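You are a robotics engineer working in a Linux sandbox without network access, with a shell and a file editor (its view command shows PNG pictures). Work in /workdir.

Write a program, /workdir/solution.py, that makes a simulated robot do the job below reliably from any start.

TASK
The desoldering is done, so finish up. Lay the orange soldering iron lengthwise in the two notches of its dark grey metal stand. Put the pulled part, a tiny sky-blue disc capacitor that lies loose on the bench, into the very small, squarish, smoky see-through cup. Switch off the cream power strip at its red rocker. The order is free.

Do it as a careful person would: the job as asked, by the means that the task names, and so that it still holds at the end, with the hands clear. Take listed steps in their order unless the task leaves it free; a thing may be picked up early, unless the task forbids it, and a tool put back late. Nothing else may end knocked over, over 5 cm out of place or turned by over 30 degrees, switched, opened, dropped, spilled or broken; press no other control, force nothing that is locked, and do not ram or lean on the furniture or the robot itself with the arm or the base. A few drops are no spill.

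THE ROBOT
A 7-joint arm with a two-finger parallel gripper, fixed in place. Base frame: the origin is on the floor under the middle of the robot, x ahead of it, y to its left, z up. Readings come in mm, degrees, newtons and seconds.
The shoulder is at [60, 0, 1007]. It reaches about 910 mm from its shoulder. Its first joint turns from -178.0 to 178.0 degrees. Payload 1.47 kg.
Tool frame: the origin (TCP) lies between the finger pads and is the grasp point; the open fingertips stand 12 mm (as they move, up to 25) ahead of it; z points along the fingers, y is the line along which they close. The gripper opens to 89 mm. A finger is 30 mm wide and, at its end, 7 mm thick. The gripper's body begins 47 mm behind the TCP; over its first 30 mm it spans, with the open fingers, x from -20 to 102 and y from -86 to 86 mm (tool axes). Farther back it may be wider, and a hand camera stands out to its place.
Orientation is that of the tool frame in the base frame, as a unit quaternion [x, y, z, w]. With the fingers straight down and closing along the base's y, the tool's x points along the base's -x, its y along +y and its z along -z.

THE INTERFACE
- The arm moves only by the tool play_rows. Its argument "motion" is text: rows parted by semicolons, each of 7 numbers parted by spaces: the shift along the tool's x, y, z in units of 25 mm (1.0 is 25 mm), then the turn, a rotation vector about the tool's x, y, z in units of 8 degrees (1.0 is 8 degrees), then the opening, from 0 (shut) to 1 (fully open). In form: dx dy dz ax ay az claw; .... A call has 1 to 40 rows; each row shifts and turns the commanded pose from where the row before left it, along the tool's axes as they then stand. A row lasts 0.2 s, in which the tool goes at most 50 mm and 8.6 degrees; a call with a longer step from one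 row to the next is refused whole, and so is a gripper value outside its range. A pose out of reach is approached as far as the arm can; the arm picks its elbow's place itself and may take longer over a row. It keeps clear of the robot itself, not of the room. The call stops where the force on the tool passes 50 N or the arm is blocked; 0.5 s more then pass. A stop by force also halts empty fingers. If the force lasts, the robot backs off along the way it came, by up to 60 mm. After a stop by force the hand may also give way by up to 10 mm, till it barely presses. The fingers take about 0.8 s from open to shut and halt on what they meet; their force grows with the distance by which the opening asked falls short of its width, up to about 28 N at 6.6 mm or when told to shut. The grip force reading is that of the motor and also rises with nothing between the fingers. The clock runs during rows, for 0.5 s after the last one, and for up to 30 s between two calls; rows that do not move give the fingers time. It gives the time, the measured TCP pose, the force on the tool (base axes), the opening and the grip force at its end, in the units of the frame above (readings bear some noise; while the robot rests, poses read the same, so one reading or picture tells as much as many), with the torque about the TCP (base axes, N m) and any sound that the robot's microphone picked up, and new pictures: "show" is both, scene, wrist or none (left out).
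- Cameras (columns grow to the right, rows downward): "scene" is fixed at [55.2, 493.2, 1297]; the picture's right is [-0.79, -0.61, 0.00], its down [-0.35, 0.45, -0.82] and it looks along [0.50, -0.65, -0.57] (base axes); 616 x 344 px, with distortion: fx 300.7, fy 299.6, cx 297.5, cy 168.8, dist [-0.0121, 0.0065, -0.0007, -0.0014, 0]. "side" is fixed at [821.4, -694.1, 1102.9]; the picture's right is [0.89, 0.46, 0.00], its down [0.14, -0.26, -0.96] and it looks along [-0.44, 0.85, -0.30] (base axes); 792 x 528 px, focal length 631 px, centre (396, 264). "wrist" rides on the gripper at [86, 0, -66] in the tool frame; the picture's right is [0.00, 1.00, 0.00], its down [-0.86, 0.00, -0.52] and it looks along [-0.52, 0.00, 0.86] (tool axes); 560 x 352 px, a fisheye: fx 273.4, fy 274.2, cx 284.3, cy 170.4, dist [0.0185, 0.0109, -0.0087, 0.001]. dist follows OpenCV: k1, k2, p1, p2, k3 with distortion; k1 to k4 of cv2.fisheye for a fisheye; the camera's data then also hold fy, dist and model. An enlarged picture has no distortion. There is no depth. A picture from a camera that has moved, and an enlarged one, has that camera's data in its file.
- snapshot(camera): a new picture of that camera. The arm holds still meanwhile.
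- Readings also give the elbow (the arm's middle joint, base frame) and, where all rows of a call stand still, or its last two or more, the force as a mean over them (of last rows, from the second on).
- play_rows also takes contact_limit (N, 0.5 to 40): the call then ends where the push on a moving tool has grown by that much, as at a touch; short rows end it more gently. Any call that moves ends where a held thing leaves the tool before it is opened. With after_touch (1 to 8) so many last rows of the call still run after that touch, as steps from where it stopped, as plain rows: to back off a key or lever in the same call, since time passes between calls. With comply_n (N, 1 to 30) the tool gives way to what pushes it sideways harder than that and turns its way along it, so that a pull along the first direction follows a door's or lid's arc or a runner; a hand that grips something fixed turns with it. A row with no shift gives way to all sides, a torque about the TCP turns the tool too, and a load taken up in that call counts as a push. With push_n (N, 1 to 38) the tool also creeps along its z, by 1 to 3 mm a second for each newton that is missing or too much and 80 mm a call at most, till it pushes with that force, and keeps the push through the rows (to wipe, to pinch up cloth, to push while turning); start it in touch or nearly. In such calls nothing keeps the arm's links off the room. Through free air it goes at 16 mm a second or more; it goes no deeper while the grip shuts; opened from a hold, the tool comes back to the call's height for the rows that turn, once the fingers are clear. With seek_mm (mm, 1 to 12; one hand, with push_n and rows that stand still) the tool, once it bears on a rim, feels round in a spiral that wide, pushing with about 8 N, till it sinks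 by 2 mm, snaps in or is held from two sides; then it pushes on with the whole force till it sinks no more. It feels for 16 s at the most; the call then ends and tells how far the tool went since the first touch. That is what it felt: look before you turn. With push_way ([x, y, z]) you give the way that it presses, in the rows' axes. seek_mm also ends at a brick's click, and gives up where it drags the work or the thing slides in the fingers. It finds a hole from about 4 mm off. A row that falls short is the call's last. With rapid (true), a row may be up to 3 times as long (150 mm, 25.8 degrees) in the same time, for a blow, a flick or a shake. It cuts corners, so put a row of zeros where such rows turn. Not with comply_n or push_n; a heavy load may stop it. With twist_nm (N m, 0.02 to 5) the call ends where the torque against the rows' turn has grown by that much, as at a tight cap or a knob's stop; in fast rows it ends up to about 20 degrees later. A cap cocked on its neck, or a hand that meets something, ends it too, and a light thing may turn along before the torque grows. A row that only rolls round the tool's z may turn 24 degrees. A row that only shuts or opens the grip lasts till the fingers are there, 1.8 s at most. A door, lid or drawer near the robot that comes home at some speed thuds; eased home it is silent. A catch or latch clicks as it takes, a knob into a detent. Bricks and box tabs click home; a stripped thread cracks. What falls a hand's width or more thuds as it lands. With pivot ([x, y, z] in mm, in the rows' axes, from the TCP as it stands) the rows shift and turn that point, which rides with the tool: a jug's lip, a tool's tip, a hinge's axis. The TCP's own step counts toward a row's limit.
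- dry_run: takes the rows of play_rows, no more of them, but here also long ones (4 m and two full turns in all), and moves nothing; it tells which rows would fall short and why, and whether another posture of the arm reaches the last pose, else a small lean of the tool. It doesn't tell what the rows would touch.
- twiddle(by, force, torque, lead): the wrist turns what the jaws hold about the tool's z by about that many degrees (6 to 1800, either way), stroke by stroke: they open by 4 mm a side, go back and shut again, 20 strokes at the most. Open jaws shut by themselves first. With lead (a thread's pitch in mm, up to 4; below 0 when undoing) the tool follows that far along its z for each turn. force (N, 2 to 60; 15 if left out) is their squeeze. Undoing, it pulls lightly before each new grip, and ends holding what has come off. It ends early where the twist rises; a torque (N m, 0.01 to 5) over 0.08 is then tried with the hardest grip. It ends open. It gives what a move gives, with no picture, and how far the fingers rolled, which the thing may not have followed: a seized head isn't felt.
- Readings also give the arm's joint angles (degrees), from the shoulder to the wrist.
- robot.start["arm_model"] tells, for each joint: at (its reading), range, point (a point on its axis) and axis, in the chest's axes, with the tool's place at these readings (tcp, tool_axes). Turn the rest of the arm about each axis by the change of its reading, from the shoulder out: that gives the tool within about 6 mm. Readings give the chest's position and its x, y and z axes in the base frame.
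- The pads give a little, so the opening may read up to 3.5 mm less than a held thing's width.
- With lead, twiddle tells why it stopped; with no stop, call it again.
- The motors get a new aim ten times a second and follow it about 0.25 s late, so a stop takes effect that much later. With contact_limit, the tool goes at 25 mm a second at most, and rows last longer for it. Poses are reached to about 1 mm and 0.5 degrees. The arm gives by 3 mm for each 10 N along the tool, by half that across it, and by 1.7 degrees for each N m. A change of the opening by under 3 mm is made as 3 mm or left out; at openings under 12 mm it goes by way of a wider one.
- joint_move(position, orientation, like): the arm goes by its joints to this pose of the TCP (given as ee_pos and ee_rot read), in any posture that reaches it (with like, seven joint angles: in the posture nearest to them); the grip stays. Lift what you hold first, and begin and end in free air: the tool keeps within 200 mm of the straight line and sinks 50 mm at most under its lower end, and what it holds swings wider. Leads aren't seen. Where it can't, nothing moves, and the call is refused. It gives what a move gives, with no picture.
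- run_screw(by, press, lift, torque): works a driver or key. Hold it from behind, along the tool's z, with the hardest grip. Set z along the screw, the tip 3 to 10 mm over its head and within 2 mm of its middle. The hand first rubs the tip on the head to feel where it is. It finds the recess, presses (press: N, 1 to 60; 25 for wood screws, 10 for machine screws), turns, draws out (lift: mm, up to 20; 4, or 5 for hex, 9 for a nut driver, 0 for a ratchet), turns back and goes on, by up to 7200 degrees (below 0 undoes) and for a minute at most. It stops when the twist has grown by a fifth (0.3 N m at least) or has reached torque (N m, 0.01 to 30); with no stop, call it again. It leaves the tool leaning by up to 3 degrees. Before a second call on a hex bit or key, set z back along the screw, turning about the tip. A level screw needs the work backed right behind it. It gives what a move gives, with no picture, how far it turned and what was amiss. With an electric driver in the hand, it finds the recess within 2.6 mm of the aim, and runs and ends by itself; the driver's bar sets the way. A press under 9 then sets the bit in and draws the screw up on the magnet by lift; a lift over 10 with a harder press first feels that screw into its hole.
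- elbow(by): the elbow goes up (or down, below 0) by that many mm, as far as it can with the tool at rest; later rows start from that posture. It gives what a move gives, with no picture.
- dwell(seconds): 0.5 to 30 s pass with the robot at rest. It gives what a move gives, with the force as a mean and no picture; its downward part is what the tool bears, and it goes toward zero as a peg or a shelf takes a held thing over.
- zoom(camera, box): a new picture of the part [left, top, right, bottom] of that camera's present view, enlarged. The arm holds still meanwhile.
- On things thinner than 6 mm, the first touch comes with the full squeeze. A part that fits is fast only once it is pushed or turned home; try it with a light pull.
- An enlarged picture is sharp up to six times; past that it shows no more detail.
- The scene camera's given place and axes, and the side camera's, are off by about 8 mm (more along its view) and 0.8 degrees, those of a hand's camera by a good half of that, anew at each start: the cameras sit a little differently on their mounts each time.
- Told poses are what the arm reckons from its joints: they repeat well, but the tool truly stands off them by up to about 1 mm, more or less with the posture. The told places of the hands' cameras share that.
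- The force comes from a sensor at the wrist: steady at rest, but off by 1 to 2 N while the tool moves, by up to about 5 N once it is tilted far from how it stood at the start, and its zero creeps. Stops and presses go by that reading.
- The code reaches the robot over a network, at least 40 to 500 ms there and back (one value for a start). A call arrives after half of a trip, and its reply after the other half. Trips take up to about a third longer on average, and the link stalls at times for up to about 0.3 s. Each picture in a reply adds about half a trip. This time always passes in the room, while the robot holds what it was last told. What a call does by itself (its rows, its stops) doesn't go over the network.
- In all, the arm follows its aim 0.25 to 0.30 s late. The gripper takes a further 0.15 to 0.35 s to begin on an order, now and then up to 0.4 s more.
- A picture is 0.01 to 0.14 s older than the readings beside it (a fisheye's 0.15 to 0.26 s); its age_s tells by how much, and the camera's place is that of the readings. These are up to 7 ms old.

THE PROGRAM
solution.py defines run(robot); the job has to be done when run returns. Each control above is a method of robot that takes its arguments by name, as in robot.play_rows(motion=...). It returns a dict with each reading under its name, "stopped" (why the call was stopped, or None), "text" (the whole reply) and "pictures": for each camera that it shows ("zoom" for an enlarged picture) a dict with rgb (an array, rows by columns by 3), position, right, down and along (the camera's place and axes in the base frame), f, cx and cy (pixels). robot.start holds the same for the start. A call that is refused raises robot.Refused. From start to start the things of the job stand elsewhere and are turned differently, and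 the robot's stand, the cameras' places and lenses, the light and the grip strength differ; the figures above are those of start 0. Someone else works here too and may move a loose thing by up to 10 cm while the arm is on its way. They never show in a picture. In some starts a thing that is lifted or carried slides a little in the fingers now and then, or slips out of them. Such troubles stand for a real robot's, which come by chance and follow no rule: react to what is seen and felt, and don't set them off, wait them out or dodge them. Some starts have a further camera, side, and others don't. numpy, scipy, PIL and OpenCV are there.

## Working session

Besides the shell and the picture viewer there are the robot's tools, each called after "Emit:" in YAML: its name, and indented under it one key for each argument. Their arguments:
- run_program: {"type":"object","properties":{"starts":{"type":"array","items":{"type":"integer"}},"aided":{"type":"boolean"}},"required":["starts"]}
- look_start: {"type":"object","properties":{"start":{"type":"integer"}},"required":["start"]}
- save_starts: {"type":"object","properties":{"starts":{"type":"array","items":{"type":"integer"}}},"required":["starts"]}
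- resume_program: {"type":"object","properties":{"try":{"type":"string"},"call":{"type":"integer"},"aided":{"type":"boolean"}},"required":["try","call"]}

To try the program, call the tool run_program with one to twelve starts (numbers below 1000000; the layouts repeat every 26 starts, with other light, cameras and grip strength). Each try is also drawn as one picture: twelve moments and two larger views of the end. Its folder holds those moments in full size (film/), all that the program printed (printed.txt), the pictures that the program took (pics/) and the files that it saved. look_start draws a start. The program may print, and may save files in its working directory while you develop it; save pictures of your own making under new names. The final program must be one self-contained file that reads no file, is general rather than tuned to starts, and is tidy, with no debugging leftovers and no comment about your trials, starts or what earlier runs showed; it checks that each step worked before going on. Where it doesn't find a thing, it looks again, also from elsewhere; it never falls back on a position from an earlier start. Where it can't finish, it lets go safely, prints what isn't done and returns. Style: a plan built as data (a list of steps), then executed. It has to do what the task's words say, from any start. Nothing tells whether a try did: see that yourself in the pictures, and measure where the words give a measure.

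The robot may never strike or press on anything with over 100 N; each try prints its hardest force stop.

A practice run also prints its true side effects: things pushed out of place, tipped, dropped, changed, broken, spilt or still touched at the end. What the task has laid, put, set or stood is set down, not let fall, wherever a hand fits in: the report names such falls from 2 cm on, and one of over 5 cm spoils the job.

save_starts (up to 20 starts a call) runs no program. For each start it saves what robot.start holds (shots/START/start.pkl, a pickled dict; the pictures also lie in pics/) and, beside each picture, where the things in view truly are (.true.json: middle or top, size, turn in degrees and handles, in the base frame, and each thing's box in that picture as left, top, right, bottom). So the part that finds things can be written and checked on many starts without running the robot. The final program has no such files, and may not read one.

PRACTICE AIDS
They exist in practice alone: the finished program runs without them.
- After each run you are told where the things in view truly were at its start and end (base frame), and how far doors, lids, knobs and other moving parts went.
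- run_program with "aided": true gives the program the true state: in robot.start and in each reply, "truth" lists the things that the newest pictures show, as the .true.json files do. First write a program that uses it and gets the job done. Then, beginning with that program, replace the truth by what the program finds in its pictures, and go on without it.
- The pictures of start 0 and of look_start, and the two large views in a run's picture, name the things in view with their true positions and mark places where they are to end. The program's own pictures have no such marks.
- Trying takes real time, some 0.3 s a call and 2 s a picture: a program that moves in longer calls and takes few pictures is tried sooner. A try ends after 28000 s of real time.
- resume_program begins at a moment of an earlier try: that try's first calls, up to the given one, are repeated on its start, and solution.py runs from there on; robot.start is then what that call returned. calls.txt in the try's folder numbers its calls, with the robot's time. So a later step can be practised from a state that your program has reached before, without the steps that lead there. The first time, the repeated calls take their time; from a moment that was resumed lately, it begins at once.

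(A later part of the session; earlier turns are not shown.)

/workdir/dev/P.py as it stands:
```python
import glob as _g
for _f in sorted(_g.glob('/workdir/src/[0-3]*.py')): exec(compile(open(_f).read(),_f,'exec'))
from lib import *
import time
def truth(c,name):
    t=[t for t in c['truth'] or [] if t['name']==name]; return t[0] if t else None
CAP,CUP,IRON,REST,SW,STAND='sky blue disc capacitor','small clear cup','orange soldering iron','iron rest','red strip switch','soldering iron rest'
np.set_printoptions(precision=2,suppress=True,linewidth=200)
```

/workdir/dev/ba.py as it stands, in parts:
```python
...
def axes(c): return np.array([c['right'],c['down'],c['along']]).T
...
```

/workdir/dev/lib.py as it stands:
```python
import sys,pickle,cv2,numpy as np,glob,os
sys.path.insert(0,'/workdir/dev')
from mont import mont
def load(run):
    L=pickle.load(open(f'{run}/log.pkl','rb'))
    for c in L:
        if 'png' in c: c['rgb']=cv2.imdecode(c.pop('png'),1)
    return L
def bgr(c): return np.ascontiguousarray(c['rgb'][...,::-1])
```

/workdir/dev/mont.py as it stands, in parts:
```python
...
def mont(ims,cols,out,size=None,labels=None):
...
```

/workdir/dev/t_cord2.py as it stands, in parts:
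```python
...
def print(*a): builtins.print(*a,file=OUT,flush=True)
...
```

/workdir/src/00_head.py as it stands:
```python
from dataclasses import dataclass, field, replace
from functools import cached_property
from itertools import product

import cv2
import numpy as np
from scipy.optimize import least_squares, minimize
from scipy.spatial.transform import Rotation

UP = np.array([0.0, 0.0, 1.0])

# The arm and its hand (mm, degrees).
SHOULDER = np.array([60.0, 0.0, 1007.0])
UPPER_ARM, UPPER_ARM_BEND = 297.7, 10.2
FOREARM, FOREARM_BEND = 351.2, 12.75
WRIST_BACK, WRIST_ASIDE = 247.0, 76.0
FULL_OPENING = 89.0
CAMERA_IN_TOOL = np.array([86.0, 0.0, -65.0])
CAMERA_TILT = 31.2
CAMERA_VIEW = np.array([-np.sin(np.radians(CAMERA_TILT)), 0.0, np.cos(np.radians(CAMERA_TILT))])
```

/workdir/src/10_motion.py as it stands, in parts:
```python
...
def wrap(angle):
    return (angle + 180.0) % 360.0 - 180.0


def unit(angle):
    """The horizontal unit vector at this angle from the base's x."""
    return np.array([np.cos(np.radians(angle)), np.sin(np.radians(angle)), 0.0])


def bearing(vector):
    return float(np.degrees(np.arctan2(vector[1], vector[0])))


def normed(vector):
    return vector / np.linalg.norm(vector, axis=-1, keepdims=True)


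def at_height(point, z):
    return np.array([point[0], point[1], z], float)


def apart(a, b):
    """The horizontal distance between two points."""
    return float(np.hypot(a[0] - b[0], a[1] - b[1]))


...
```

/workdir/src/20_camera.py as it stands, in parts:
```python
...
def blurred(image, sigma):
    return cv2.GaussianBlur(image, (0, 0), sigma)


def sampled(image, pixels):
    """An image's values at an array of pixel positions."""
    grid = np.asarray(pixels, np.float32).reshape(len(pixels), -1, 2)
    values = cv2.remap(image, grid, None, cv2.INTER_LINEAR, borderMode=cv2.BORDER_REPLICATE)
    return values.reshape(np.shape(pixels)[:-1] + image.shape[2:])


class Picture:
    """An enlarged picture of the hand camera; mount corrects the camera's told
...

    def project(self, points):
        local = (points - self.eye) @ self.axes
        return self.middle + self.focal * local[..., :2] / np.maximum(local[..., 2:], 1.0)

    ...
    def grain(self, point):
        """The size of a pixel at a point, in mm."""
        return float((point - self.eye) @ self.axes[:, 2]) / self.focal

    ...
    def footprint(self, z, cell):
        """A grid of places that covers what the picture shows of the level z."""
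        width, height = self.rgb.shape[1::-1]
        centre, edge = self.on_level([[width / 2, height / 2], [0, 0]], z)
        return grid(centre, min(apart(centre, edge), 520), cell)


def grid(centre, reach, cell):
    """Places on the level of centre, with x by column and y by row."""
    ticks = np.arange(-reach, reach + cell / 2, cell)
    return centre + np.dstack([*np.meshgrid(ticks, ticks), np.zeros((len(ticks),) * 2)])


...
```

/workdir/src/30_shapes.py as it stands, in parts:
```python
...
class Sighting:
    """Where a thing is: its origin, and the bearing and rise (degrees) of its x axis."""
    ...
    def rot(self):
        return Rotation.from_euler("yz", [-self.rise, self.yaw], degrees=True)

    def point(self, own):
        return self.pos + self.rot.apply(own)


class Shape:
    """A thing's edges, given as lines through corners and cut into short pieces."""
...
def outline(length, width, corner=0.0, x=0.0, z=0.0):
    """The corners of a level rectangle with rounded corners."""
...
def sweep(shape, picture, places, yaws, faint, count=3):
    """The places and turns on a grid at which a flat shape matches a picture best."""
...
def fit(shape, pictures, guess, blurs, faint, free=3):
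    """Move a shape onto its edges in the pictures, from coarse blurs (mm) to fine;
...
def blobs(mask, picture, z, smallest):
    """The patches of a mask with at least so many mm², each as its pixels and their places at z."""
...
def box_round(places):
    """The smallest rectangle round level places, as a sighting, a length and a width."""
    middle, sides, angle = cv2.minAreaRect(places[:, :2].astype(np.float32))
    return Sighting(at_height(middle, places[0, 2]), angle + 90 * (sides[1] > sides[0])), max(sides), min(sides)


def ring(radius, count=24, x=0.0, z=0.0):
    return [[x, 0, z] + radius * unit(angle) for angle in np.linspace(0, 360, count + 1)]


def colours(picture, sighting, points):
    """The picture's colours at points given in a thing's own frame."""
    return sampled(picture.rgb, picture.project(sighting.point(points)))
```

View /workdir/dev/m.png

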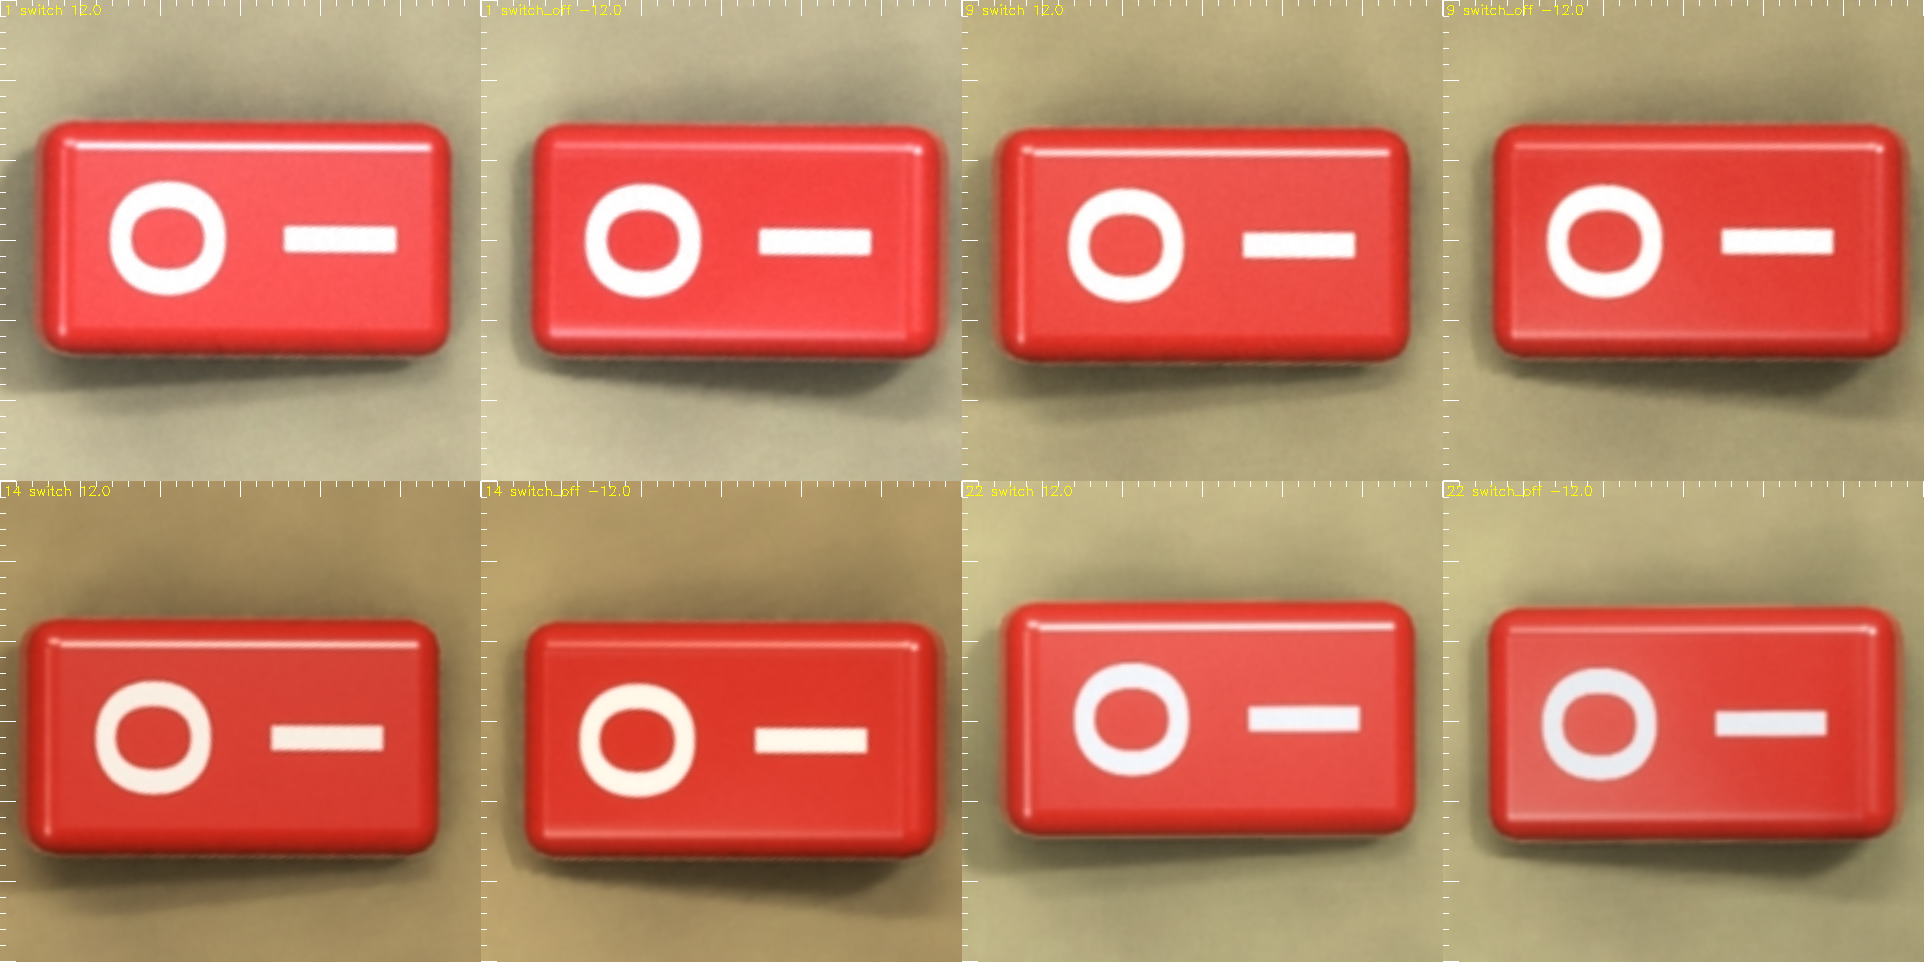

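View /workdir/dev/m2.png

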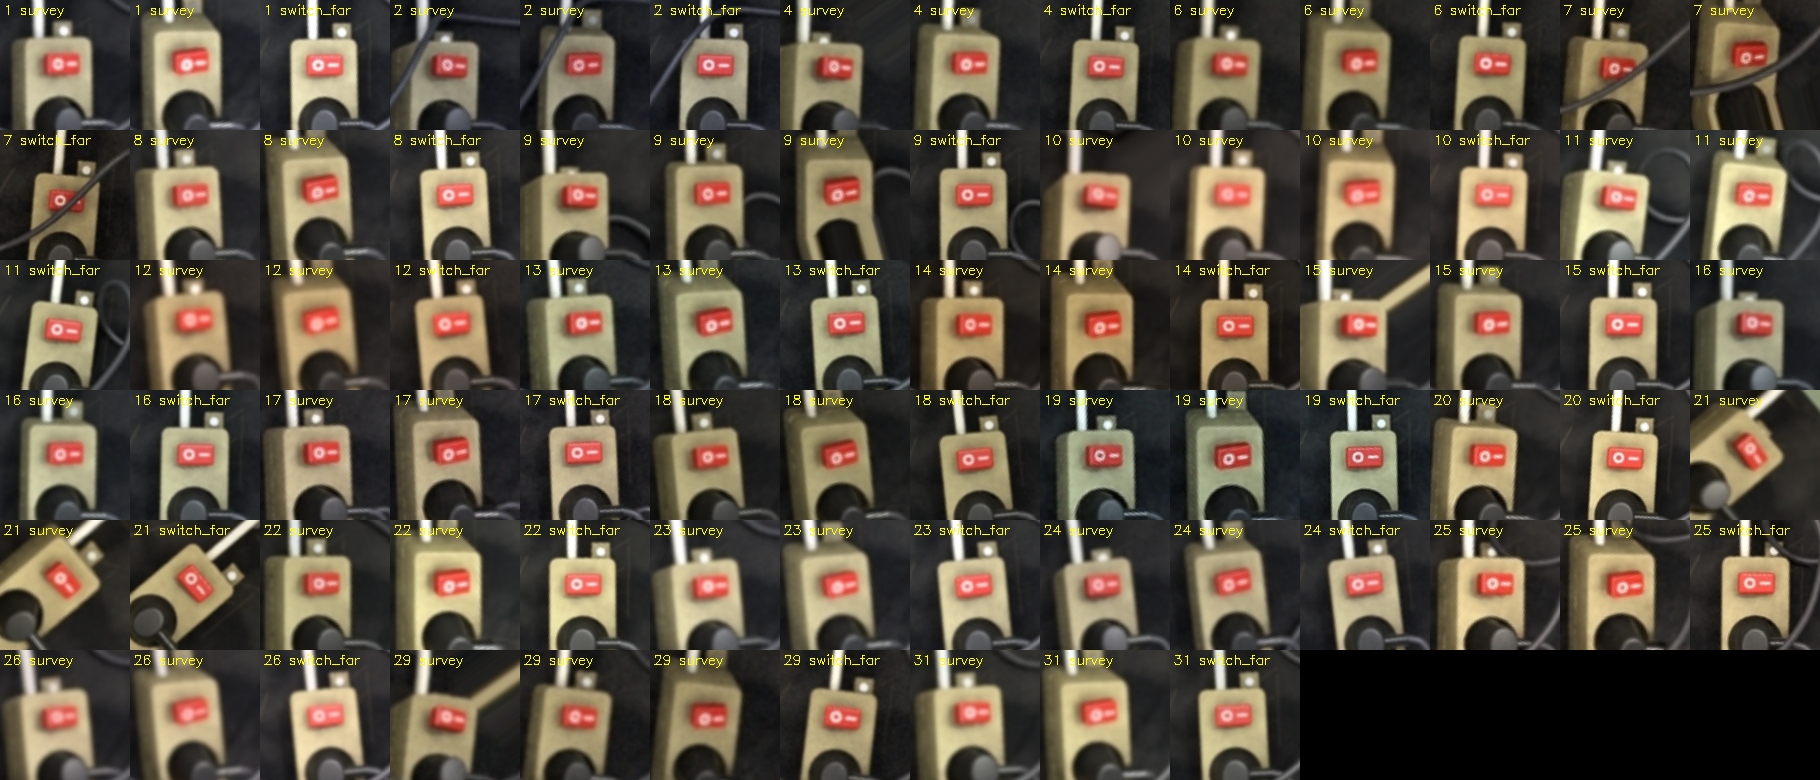

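```bash
cd /workdir/dev && cat > e_ir0.py <<'E'
from P import *
D=pickle.load(open('/tmp/data.pkl','rb'))
M=pickle.load(open('/tmp/mounts.pkl','rb'))
ims=[];lab=[]
for n,tag in ((1,'iron'),(9,'iron'),(14,'iron'),(19,'iron'),(1,'done'),(9,'done'),(14,'done'),(19,'done')):
    c=[c for c in D[n] if c['tag']==tag][0]; p=Picture(c,M[n]); T=truth(c,IRON)
    s=Sighting(np.array(T['centre'],float),T['yaw']+180)
    g=np.dstack([*np.meshgrid(np.arange(-155,155,1/3),np.arange(-40,40,1/3))]); g=np.dstack([g,0*g[...,0]])
    im=sampled(p.rgb,p.project(s.point(g.reshape(-1,3)).reshape(g.shape)))[...,::-1].astype(np.uint8).copy()
    for q in range(15,930,30): im[:6+10*((q-15)%150==0),q]=255
    ims.append(im); lab.append(f"{n} {tag} {T['centre']} {T['tilt']} {truth(c,REST)}")
mont(ims,2,'m.png',None,lab)
ims=[];lab=[]
for n in (1,9,14,19):
    for tag in ('iron_hover','iron_shut','iron_held','stand_hover'):
        c=[c for c in D[n] if c['tag']==tag][0]; ims.append(bgr(c)); lab.append(f'{n} {tag}')
mont(ims,4,'m2.png',(400,400),lab)
E
python3 e_ir0.py
```

```text
(no output)
```

View /workdir/dev/m.png

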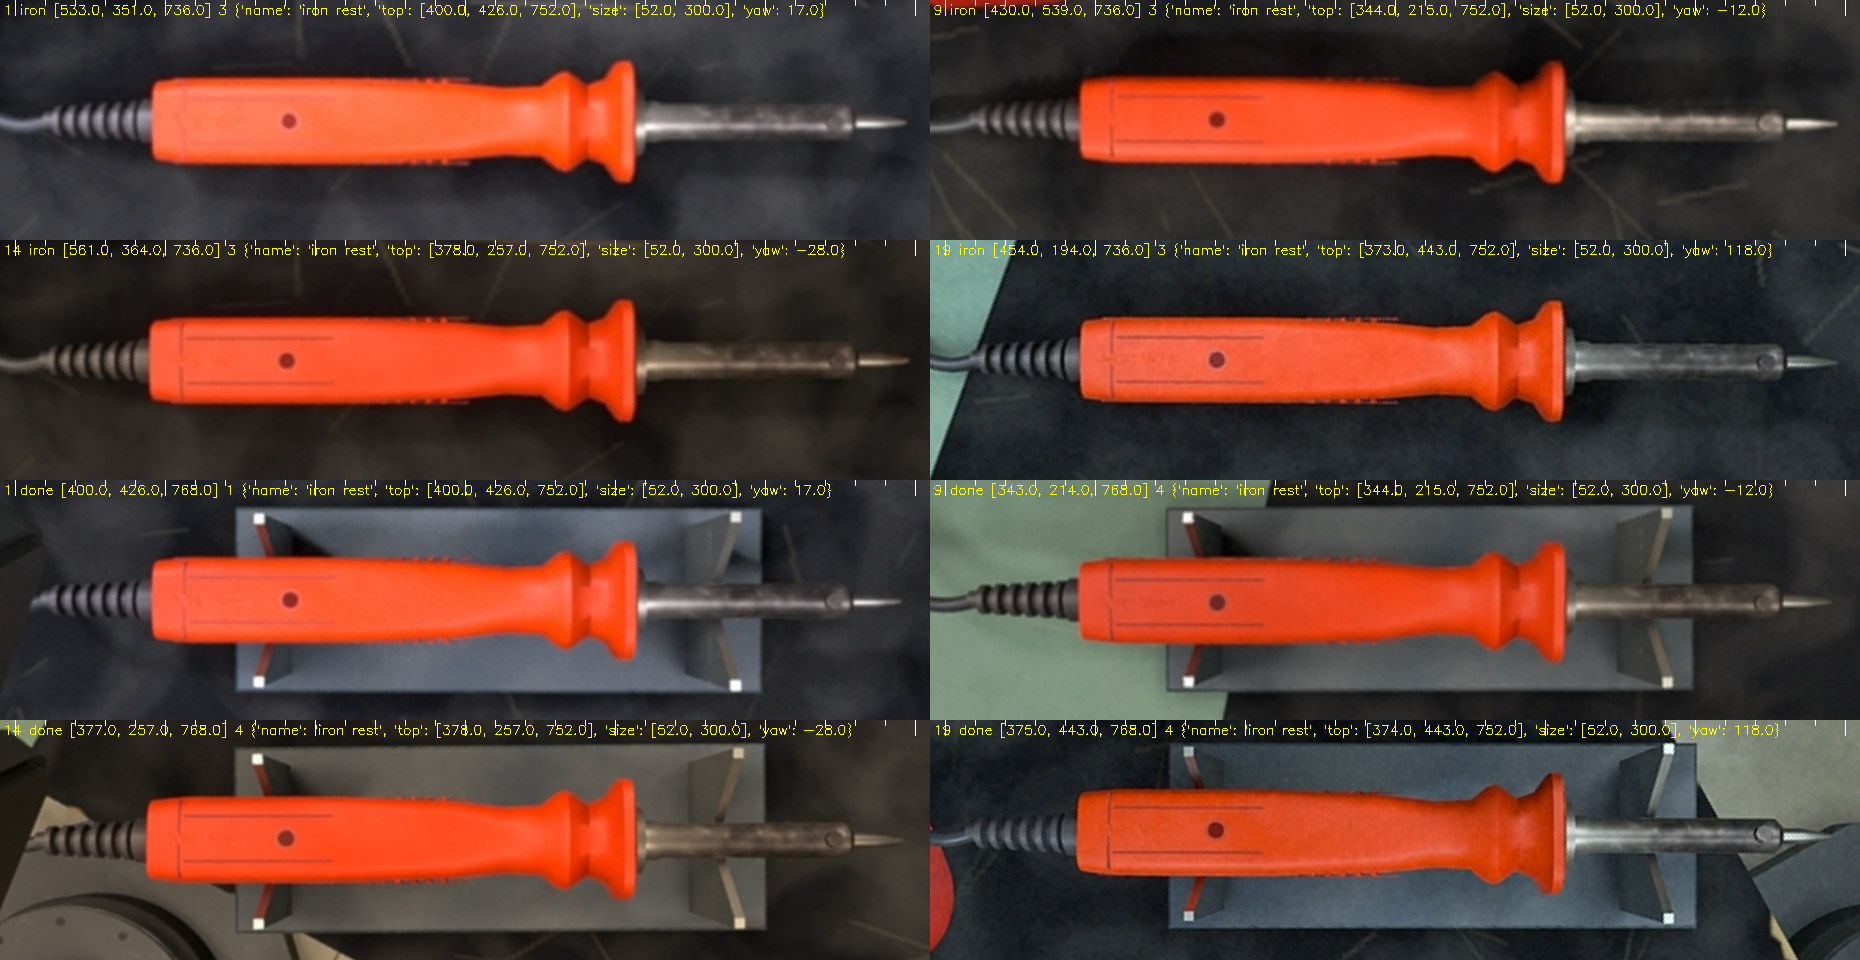

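View /workdir/dev/m2.png

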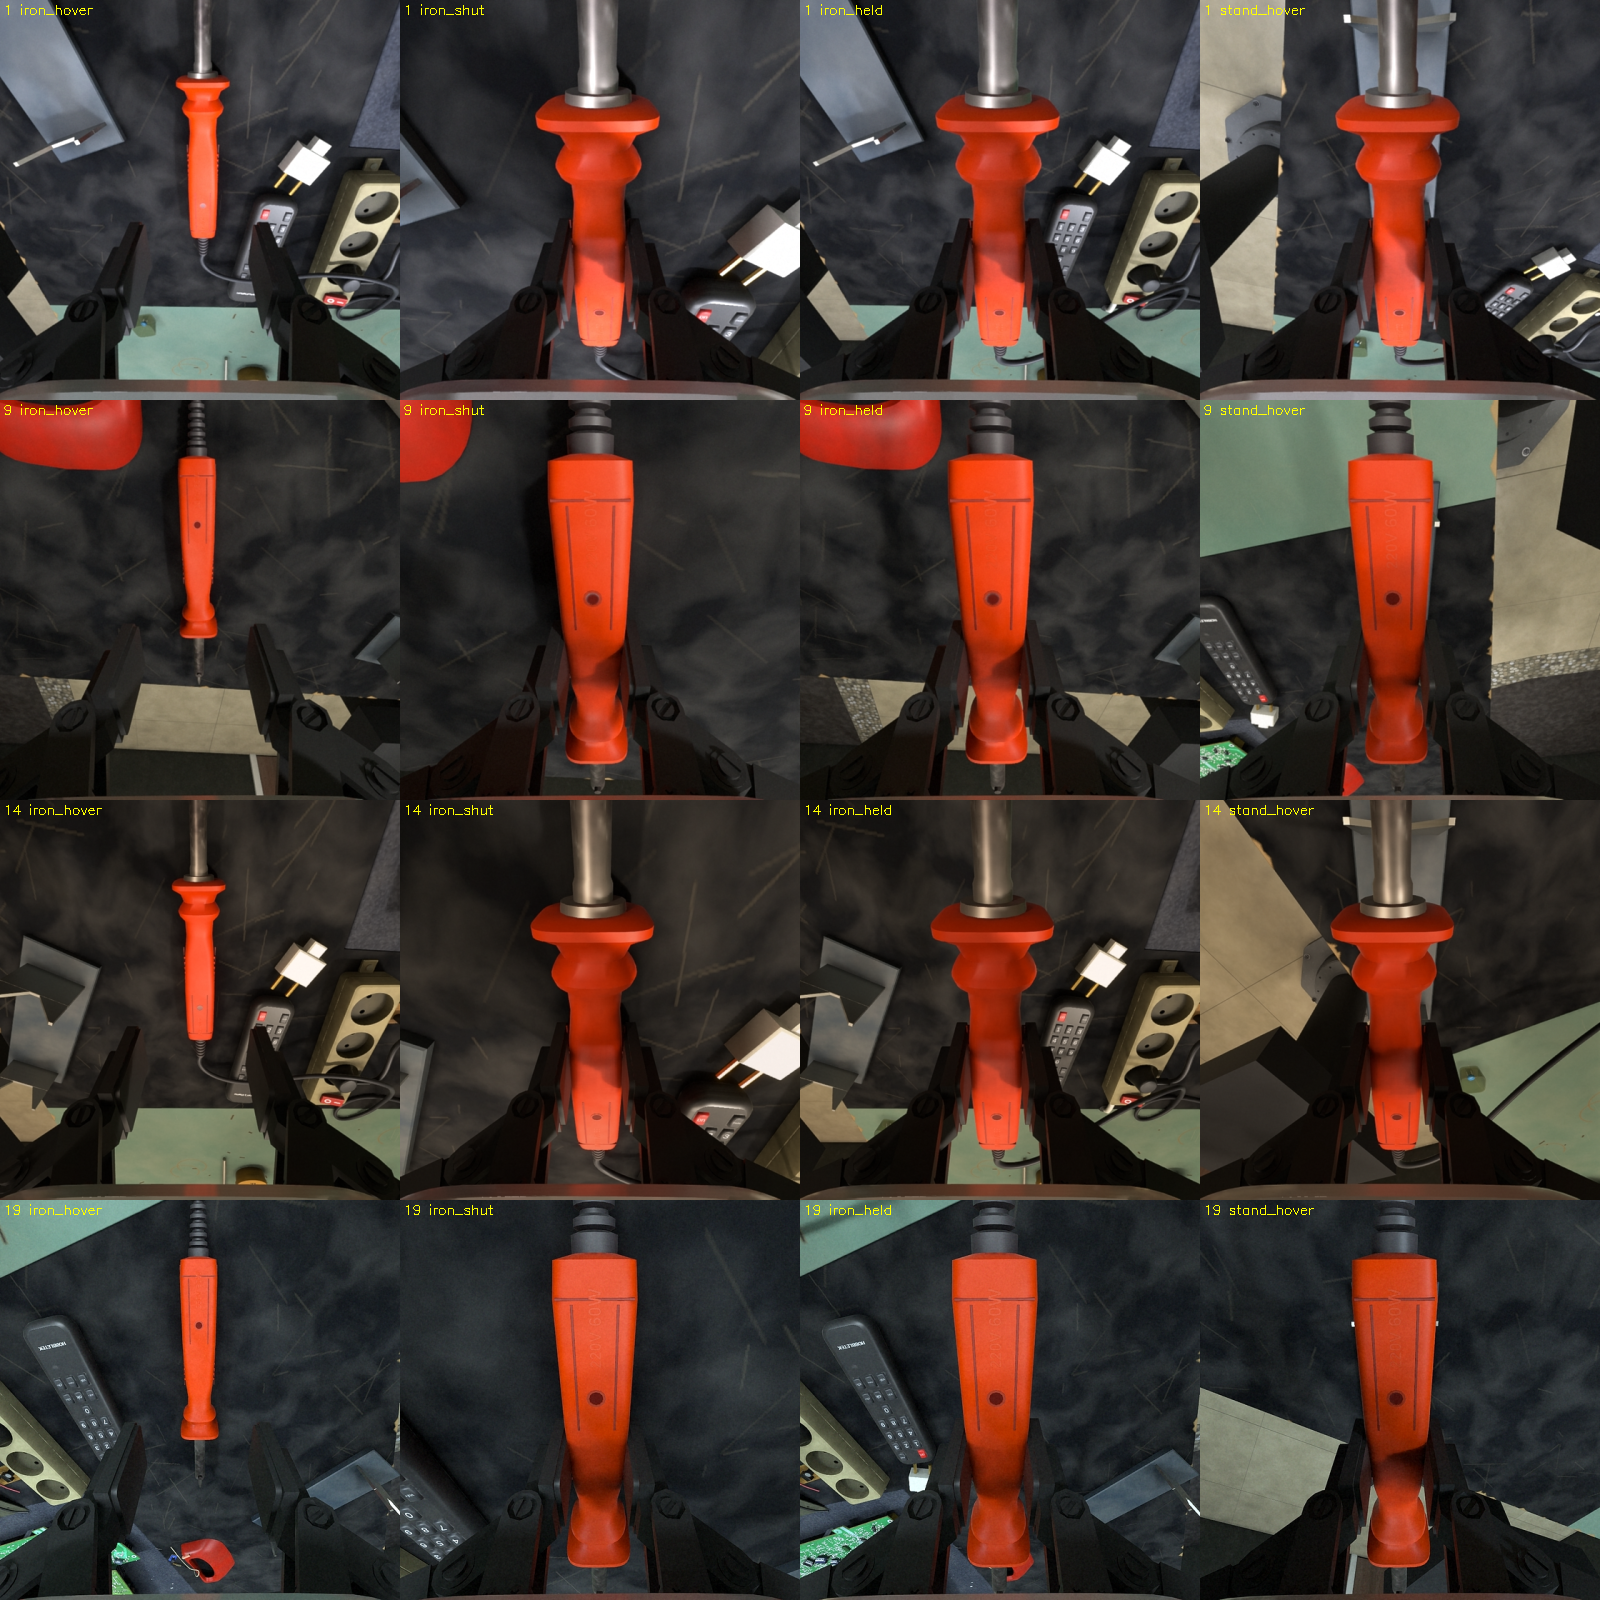

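```bash
cd /workdir/dev && cat >> ../src/30_shapes.py <<'E'

def meeting_point(pictures, points):
    """The place nearest to the rays from each picture's camera through its point."""
    rays = [normed(point - picture.eye) for picture, point in zip(pictures, points)]
    across = [np.eye(3) - np.outer(ray, ray) for ray in rays]
    return np.linalg.solve(sum(across), sum(a @ picture.eye for a, picture in zip(across, pictures)))


def redness(rgb):
    return (rgb[..., 0] - rgb[..., 1:].max(-1)) / (rgb[..., 0] + rgb[..., 1] + 20)


def closed(mask, size):
    """A mask with its gaps narrower than size pixels filled."""
    kernel = cv2.getStructuringElement(cv2.MORPH_ELLIPSE, (int(size) | 1,) * 2)
    return cv2.morphologyEx(mask.astype(np.uint8), cv2.MORPH_CLOSE, kernel)

E
cat > ../src/34_rocker.py <<'E'

# -------------------------------------------------------------- the rocker
# Its origin is the middle of its face; x points from the O to the I. The
# strip is off when the face rises along x, that is when the O is down.

ROCKER_HEIGHT = 35.0
ROCKER_MARKS = Shape(0.7, ring(3.55, x=-5), ring(2.05, 16, x=-5), outline(7, 1.55, x=5.8))
ROCKER = Shape(0.7, ring(3.55, x=-5), ring(2.05, 16, x=-5), outline(7, 1.55, x=5.8),
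               outline(25.3, 14.4, corner=2, z=-1.5))


def spot_rocker(picture, bench):
    """Red patches of the rocker's size, best where cream lies all round them."""
    z = bench + ROCKER_HEIGHT
    mask = closed(redness(blurred(picture.rgb, 0.8)) > 0.2, 8 / picture.grain(at_height(picture.eye, z)))
    for _, places in blobs(mask, picture, z, 70):
        patch, length, width = box_round(places)
        around = colours(picture, patch, ring(19))
        cream = (around[:, 1] > 60) & (np.abs(redness(around)) < 0.15) & (around[:, 0] > around[:, 2])
        if length < 45:
            yield replace(patch, score=cream.mean() - abs(length - 25) / 40 - abs(width - 15) / 40)


def read_rocker(picture, guess):
    """The rocker's place and direction, from a close picture."""
    found = sweep(ROCKER, picture, grid(guess.pos, 32, 0.35), np.arange(0, 360, 5), 0.5, count=1)[0]
    return found if found.score > 0.0 else None


def measure_rocker(pictures, guess):
    """The rocker's place and slope, from close pictures taken from two sides."""
    seen = [read_rocker(picture, guess) for picture in pictures]
    if None in seen:
        return None
    start = replace(guess, pos=meeting_point(pictures, [s.pos for s in seen]), yaw=seen[0].yaw, rise=0.0)
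    rocker = fit(ROCKER, pictures, start, (0.8, 0.4, 0.25), 0.5, free=5)
    return rocker, seen

E
cat > ../src/35_iron.py <<'E'

# ---------------------------------------------------------------- the iron
# Its origin lies on its axis, halfway along its whole length; x points to the tip.

IRON_AXIS, IRON_SEATED = 15.5, 48.0
HANDLE_BACK, HANDLE_FRONT = -104.5, 56.0
HANDLE_PROFILE = [(-104, 13), (-60, 14), (-10, 13.8), (15, 11.5), (24, 12.5), (33, 16.3), (42, 12.5), (52, 19.5)]
IRON_OUTLINE = Shape(2, *([(x, side * y, 3) for x, y in HANDLE_PROFILE] for side in (-1, 1)),
                     *([(x, -y, z), (x, y, z)] for x, y, z in ((-103.5, 11, 13), (55.5, 16, 13))))


def orange(picture):
    return (redness(picture.rgb) > 0.25) & (picture.rgb[..., 0] > 50)


def spot_iron(picture, bench):
    """Long orange bars, pointing to the end that has the flange."""
    z = bench + IRON_AXIS
    mask = closed(orange(picture), 9 / picture.grain(at_height(picture.eye, z)))
    for _, places in blobs(mask, picture, z, 1500):
        bar, length, width = box_round(places)
        spread = np.linalg.svd(places - places.mean(0), full_matrices=False)[2][0]
        along, across = Sighting(bar.pos, bearing(spread)).rot.inv().apply(places - places.mean(0))[:, :2].T
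        back, front = (np.ptp(across[np.abs(along - end) < 0.1 * length]) for end in (along.min(), along.max()))
        yaw = bearing(spread) + 180 * (back > front)
        score = 1 - abs(length - 163) / 150 - max(0, len(places) * picture.grain(bar.pos) ** 2 / length - 34) / 30
        middle = places.mean(0) + spread * (along.min() + along.max()) / 2
        yield Sighting(middle - unit(yaw) * (HANDLE_BACK + HANDLE_FRONT) / 2, yaw, score=score)

E
cat > e_sw.py <<'E'
from P import *
from multiprocessing import Pool
D=pickle.load(open('/tmp/data.pkl','rb'))
M=pickle.load(open('/tmp/mounts.pkl','rb'))
def job(n):
    cv2.setNumThreads(1)
    L=D[n]; T=[truth(c,SW) for c in L if truth(c,SW)][0]; P=np.array(T['handles'][0]);on=bearing(np.cross(T['axis'],UP))
    out=[];t=time.time()
    for tag in ('survey','switch_far'):
        f=sorted([s for c in L if c['tag']==tag for s in spot_rocker(Picture(c,M[n]),720)],key=lambda s:-s.score)
        out.append(' '.join((f'*' if apart(s.pos,P)<15 else '')+f'{s.score:.2f}' for s in f[:4]))
    for tag in ('switch','switch_off'):
        ps=[Picture(c,M[n]) for c in L if c['tag']==tag][:2]
        r,seen=measure_rocker(ps,f[0]); out.append(f"{np.degrees(np.arccos(ps[0].axes[:,2]@ps[1].axes[:,2])):.0f}° {seen[0].score:.2f} {seen[1].score:.2f} {r.pos-P} {wrap(r.yaw-on):.0f} rise {r.rise:.0f} {r.score:.2f}")
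    T=[truth(c,IRON) for c in L if truth(c,IRON)][0]; P=np.array(T['centre'])
    for tag in ('survey','iron'):
        f=sorted([s for c in [c for c in L if c['tag']==tag][:4 if tag=='survey' else 1] for s in spot_iron(Picture(c,M[n]),720)],key=lambda s:-s.score)
        out.append(' '.join((f'*' if apart(s.pos,P)<15 else '')+f'{s.score:.2f}' for s in f[:4]))
    out.append(f"{f[0].rot.inv().apply(f[0].pos-P)[:2]} {wrap(f[0].yaw-T['yaw']-180):.1f}")
    return n,out
for r in Pool(2).map(job,sorted(D)): print(r[0],*r[1],sep=' | ')
E
python3 e_sw.py
```

```text
1 | *0.97 *0.96 -0.22 -0.33 | *0.98 -0.18 -0.27 -0.37 | 11° 0.74 0.74 [-0.98 -1.18 -6.61] 0 rise -2 0.65 | 7° 0.70 0.64 [-3.29  0.09 -3.96] 0 rise 9 0.64 | *0.94 *0.93 0.52 0.12 | *1.00 0.19 | [0.27 0.28] 0.1
2 | *0.95 *0.93 0.01 -0.42 | *0.97 -0.50 | 11° 0.70 0.73 [ 0.18  0.29 -7.98] 1 rise -0 0.65 | 6° 0.69 0.66 [-2.5   1.15 -3.64] -0 rise 11 0.70 | *1.00 *0.97 *0.84 0.43 | *1.00 | [-2.14  0.54] -0.1
4 | *0.95 *0.93 0.21 -0.09 | *0.92 -0.27 -0.27 -0.42 | 10° 0.72 0.72 [-0.23  0.06 -5.5 ] -0 rise -14 0.66 | 7° 0.66 0.64 [-2.82  0.8   1.76] -0 rise 12 0.64 | *0.92 *0.89 *0.86 0.50 | *1.00 0.07 | [-0.34  0.84] 0.0
6 | *0.96 *0.92 0.22 0.01 | *0.94 -0.05 -0.23 -0.35 | 11° 0.74 0.71 [-0.06 -0.59  0.88] -0 rise -11 0.69 | 6° 0.68 0.64 [-2.56 -0.83  2.88] -0 rise 14 0.73 | *0.97 *0.92 *0.89 0.02 | *0.99 0.63 | [-1.02 -1.09] 0.5
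7 | *0.89 *0.77 0.60 0.24 | *0.84 -0.10 -0.46 | 11° 0.51 0.51 [ 3.47 -0.07 -9.27] 0 rise -6 0.31 | 6° 0.52 0.44 [-0.4   1.09 17.69] -0 rise 16 0.25 | *0.98 *0.93 0.85 *0.80 | *0.99 0.10 | [0.67 3.07] 0.3
8 | *0.98 *0.90 0.10 -0.01 | *0.98 0.15 -0.11 -0.44 | 10° 0.70 0.75 [ 0.89 -0.92  1.52] 0 rise -8 0.68 | 6° 0.69 0.67 [ -2.77  -0.51 -10.84] 0 rise 6 0.66 | *0.97 *0.89 0.30 0.06 | *1.00 0.50 | [-0.61 -0.06] 0.1
9 | *0.95 *0.89 *0.86 0.46 | *0.95 -0.06 -0.32 -0.49 | 10° 0.74 0.74 [ 0.    0.15 -1.65] 0 rise -6 0.73 | 6° 0.70 0.63 [-2.36  0.13 -0.39] -0 rise 14 0.72 | *0.98 *0.94 *0.68 0.50 | *0.99 0.02 | [0.01 0.55] 0.4
10 | *0.96 *0.88 0.79 *0.78 | *0.95 -0.07 -0.48 | 11° 0.73 0.72 [-0.35  0.48  5.26] 0 rise -11 0.77 | 7° 0.67 0.65 [-3.36  0.35  3.95] 0 rise 16 0.72 | *0.97 *0.91 *0.86 0.48 | *0.98 0.53 | [-1.59 -0.89] 0.2
11 | *0.97 *0.97 0.18 -0.13 | *0.97 -0.28 -0.28 -0.28 | 10° 0.72 0.74 [-0.89 -0.43  3.3 ] 1 rise 12 0.57 | 6° 0.70 0.68 [-2.35 -1.12 -7.91] -0 rise 7 0.64 | *0.90 *0.82 0.44 0.11 | *1.00 0.00 | [ 0.47 -0.01] -0.3
12 | *0.90 *0.88 0.33 0.31 | *0.90 0.02 | 10° 0.68 0.70 [-0.34 -0.75 19.11] 0 rise 10 0.52 | 6° 0.70 0.67 [-5.23  0.48 10.33] 0 rise 16 0.47 | *0.96 *0.93 0.03 -0.25 | *0.97 | [-0.51 -3.48] -0.8
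13 | *0.96 *0.93 -0.38 -0.41 | *0.97 -0.05 -0.36 -0.46 | 11° 0.72 0.75 [ 0.6  -1.06  1.39] -1 rise -15 0.69 | 7° 0.71 0.65 [-2.36 -0.14 -5.49] -0 rise 6 0.68 | *0.93 *0.84 0.08 -0.01 | *0.99 0.29 | [-1.71 -1.47] 0.1
14 | *0.90 *0.85 0.22 0.04 | *0.92 -0.07 -0.27 -0.50 | 10° 0.73 0.75 [0.2  0.72 6.95] 0 rise -15 0.66 | 7° 0.70 0.64 [-2.22  0.94  8.72] 0 rise 16 0.74 | *0.93 *0.89 0.35 0.08 | *0.99 0.17 | [ 0.02 -0.02] -0.2
15 | *0.93 *0.93 0.26 0.23 | *0.95 0.07 0.04 -0.04 | 10° 0.73 0.76 [-1.01  0.54 -1.01] -0 rise 4 0.62 | 6° 0.70 0.66 [-2.1   0.61  5.22] -0 rise 17 0.64 | *0.86 *0.82 0.63 | *0.99 0.30 | [-1.28 -0.43] -0.1
16 | *0.98 *0.97 *0.61 0.01 | *0.98 -0.47 | 12° 0.71 0.75 [-0.34 -0.66 -8.8 ] -0 rise -7 0.63 | 6° 0.70 0.65 [-2.4  -0.25  2.66] -0 rise 15 0.73 | *0.99 *0.92 *0.83 0.43 | *0.99 0.49 | [-0.93  0.81] -0.4
17 | *0.94 *0.89 -0.16 -0.30 | *0.95 -0.17 -0.46 | 11° 0.72 0.72 [ 0.53 -1.02  4.58] -0 rise -8 0.65 | 6° 0.69 0.67 [-2.69 -1.64 -4.11] -1 rise 8 0.70 | *0.97 *0.86 0.30 0.03 | *0.99 0.45 | [ 1.12 -0.26] 0.0
18 | *0.98 *0.97 0.03 -0.01 | *0.92 -0.08 -0.30 -0.46 | 11° 0.72 0.73 [1.22 1.99 6.86] -0 rise 3 0.46 | 6° 0.70 0.62 [-2.91  2.28  4.54] 0 rise 19 0.59 | *0.99 *0.90 0.49 0.47 | *1.00 0.70 | [-2.41 -0.76] 0.6
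19 | *0.99 *0.92 -0.09 -0.11 | *0.98 -0.50 | 10° 0.74 0.74 [-0.18  1.63  5.8 ] -0 rise -11 0.78 | 6° 0.70 0.64 [-2.78  1.02 -2.33] -0 rise 8 0.58 | *1.00 0.67 0.50 0.43 | *1.00 | [-0.2   0.09] 0.2
20 | *0.94 0.71 0.19 0.06 | *0.92 -0.09 -0.13 -0.47 | 11° 0.73 0.72 [-0.17  1.   -6.81] -1 rise 8 0.51 | 6° 0.67 0.62 [-2.58  2.89  0.94] 0 rise 15 0.74 | *0.91 *0.88 0.85 0.55 | *0.98 0.23 | [2.34 0.54] 0.1
21 | *0.95 *0.86 0.22 0.01 | *0.94 -0.02 -0.49 | 11° 0.74 0.73 [ 0.58 -0.48 -5.71] 0 rise -6 0.66 | 6° 0.70 0.65 [-0.86 -2.17 -4.44] -0 rise 2 0.64 | *0.97 *0.73 0.29 -0.10 | *0.99 0.04 | [-0.33 -0.94] 0.2
22 | *0.96 *0.90 0.01 -0.10 | *0.98 0.14 -0.10 -0.46 | 11° 0.73 0.75 [-0.33  0.12  1.73] -0 rise -8 0.78 | 7° 0.69 0.64 [-3.48  0.18 -3.18] -0 rise 12 0.73 | *0.96 *0.92 *0.86 0.05 | *0.99 0.54 | [-0.46  0.79] 0.5
23 | *0.98 *0.94 -0.11 -0.14 | *0.96 -0.20 -0.27 -0.35 | 11° 0.74 0.73 [-0.83  1.83  3.79] -0 rise -12 0.71 | 7° 0.70 0.65 [-3.31  2.21  6.51] 0 rise 15 0.73 | *0.89 *0.77 0.70 -0.01 | *0.99 0.13 | [0.08 0.61] 0.3
24 | *0.98 *0.95 -0.05 -0.10 | *0.96 -0.14 -0.33 -0.41 | 11° 0.73 0.72 [ 0.18 -0.37 -4.07] 0 rise -5 0.70 | 7° 0.70 0.64 [-1.65  0.34  3.16] 0 rise 12 0.71 | *0.94 *0.94 *0.70 0.14 | *0.99 0.04 | [-0.51  0.63] -0.0
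25 | *0.91 *0.87 0.35 0.20 | *0.92 -0.05 -0.38 -0.50 | 11° 0.71 0.73 [-0.71  0.23  3.92] -0 rise -6 0.61 | 6° 0.73 0.69 [-1.95 -0.62 -0.56] -1 rise 8 0.63 | *0.94 *0.91 *0.91 0.02 | *0.98 0.25 | [-1.77 -1.02] 0.1
26 | *0.99 *0.97 0.01 -0.03 | *0.98 0.12 -0.12 -0.13 | 11° 0.71 0.72 [ -0.13   0.82 -11.1 ] 0 rise -13 0.62 | 6° 0.70 0.63 [-1.46  1.7  -3.12] -1 rise 0 0.64 | *0.90 *0.83 0.55 -0.02 | *1.00 0.12 | [ 0.68 -0.92] 0.2
29 | *0.95 *0.89 *0.83 0.48 | *0.94 -0.04 -0.24 -0.46 | 11° 0.69 0.74 [-0.83  1.25  9.79] 0 rise -13 0.66 | 6° 0.73 0.70 [-2.41  1.04  1.26] 1 rise -7 0.74 | *0.96 *0.92 *0.76 0.07 | *1.00 0.17 | [-0.16  1.3 ] 0.6
31 | *0.97 *0.94 0.04 -0.02 | *0.97 -0.06 -0.14 -0.43 | 11° 0.71 0.73 [-1.34  0.87  4.91] -0 rise -11 0.62 | 6° 0.68 0.65 [-3.29 -1.11 -2.79] -0 rise 10 0.59 | *0.89 *0.84 0.45 -0.00 | *0.99 0.26 | [-0.75  0.35] 0.1
```

```bash
cd /workdir/dev && cat > ../src/35_iron.py <<'E'

# ---------------------------------------------------------------- the iron
# Its origin lies on its axis, halfway along its whole length; x points to the tip.

IRON_AXIS, IRON_SEATED = 15.5, 48.0
HANDLE_PROFILE = [(-104, 13), (-60, 14), (-10, 13.8), (15, 11.5), (24, 12.5), (33, 16.3), (42, 12.5), (52, 19.5)]
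HANDLE = Shape(2, *([(x, side * y, 3) for x, y in HANDLE_PROFILE] for side in (-1, 1)),
               *([(x, -y, 13), (x, y, 13)] for x, y in ((-103.5, 11), (55.5, 16)) * 2))


def orange_only(picture):
    """The picture with all that is not orange or red blacked out."""
    mask = np.clip((redness(picture.rgb) - 0.15) * 1000, 0, 200)
    return picture.repainted(np.dstack([mask] * 3))


def spot_iron(picture, bench):
    """Orange shapes like the iron's handle."""
    places = picture.footprint(bench + IRON_AXIS, 3.0)
    return sweep(HANDLE, orange_only(picture), places, np.arange(0, 360, 4), 1.0, count=2)


def read_iron(picture, guess):
    """The iron's place and direction in one picture."""
    ways = guess, replace(guess, pos=guess.point([-48, 0, 0]), yaw=guess.yaw + 180)
    fits = [fit(HANDLE, [orange_only(picture)], way, (4, 2, 1), 1.0, free=4) for way in ways]
    return fits

E
python3 - <<'E'
import re
s=open('/workdir/src/20_camera.py').read()
s=s.replace('''    def project(self, points):''','''    def repainted(self, rgb):
        other = copy(self)
        other.rgb = rgb
        return other

    def project(self, points):''')
open('/workdir/src/20_camera.py','w').write(s)
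s=open('/workdir/src/00_head.py').read()
s='from copy import copy\n'+s
open('/workdir/src/00_head.py','w').write(s)
E
cat > e_ir.py <<'E'
from P import *
from multiprocessing import Pool
D=pickle.load(open('/tmp/data.pkl','rb'))
M=pickle.load(open('/tmp/mounts.pkl','rb'))
def job(n):
    cv2.setNumThreads(1)
    L=D[n]; out=[];t=time.time()
    for tag in ('survey','iron','done'):
        cs=[c for c in L if c['tag']==tag][:4 if tag=='survey' else 1]
        T=[truth(c,IRON) for c in cs if truth(c,IRON)][0]; P=np.array(T['centre'])
        f=sorted([s for c in cs for s in spot_iron(Picture(c,M[n]),720)],key=lambda s:-s.score)
        out.append(' '.join((f'*' if apart(s.pos,P)<15 else 'r' if apart(s.pos,P)<70 else '')+f'{s.score:.2f}' for s in f[:4 if tag=='survey' else 2]))
        if tag!='survey':
            a,b=sorted(read_iron(Picture(cs[0],M[n]),f[0]),key=lambda s:-s.score)
            out.append(f"{a.score:.2f}/{b.score:.2f} {a.rot.inv().apply(a.pos-P).round(1)} {wrap(a.yaw-T['yaw']-180):.1f}")
    return n,out+[round(time.time()-t)]
for r in Pool(2).map(job,sorted(D)): print(r[0],*r[1],sep=' | ')
E
python3 e_ir.py
```

```text
multiprocessing.pool.RemoteTraceback: 
"""
Traceback (most recent call last):
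  File "/workdir/dev/e_ir.py", line 10, in job
    T=[truth(c,IRON) for c in cs if truth(c,IRON)][0]; P=np.array(T['centre'])
      ~~~~~~~~~~~~~~~~~~~~~~~~~~~~~~~~~~~~~~~~~~~~^^^
IndexError: list index out of range
"""

The above exception was the direct cause of the following exception:

Traceback (most recent call last):
  File "/workdir/dev/e_ir.py", line 17, in <module>
    for r in Pool(2).map(job,sorted(D)): print(r[0],*r[1],sep=' | ')
             ~~~~~~~~~~~^^^^^^^^^^^^^^^
IndexError: list index out of range
```

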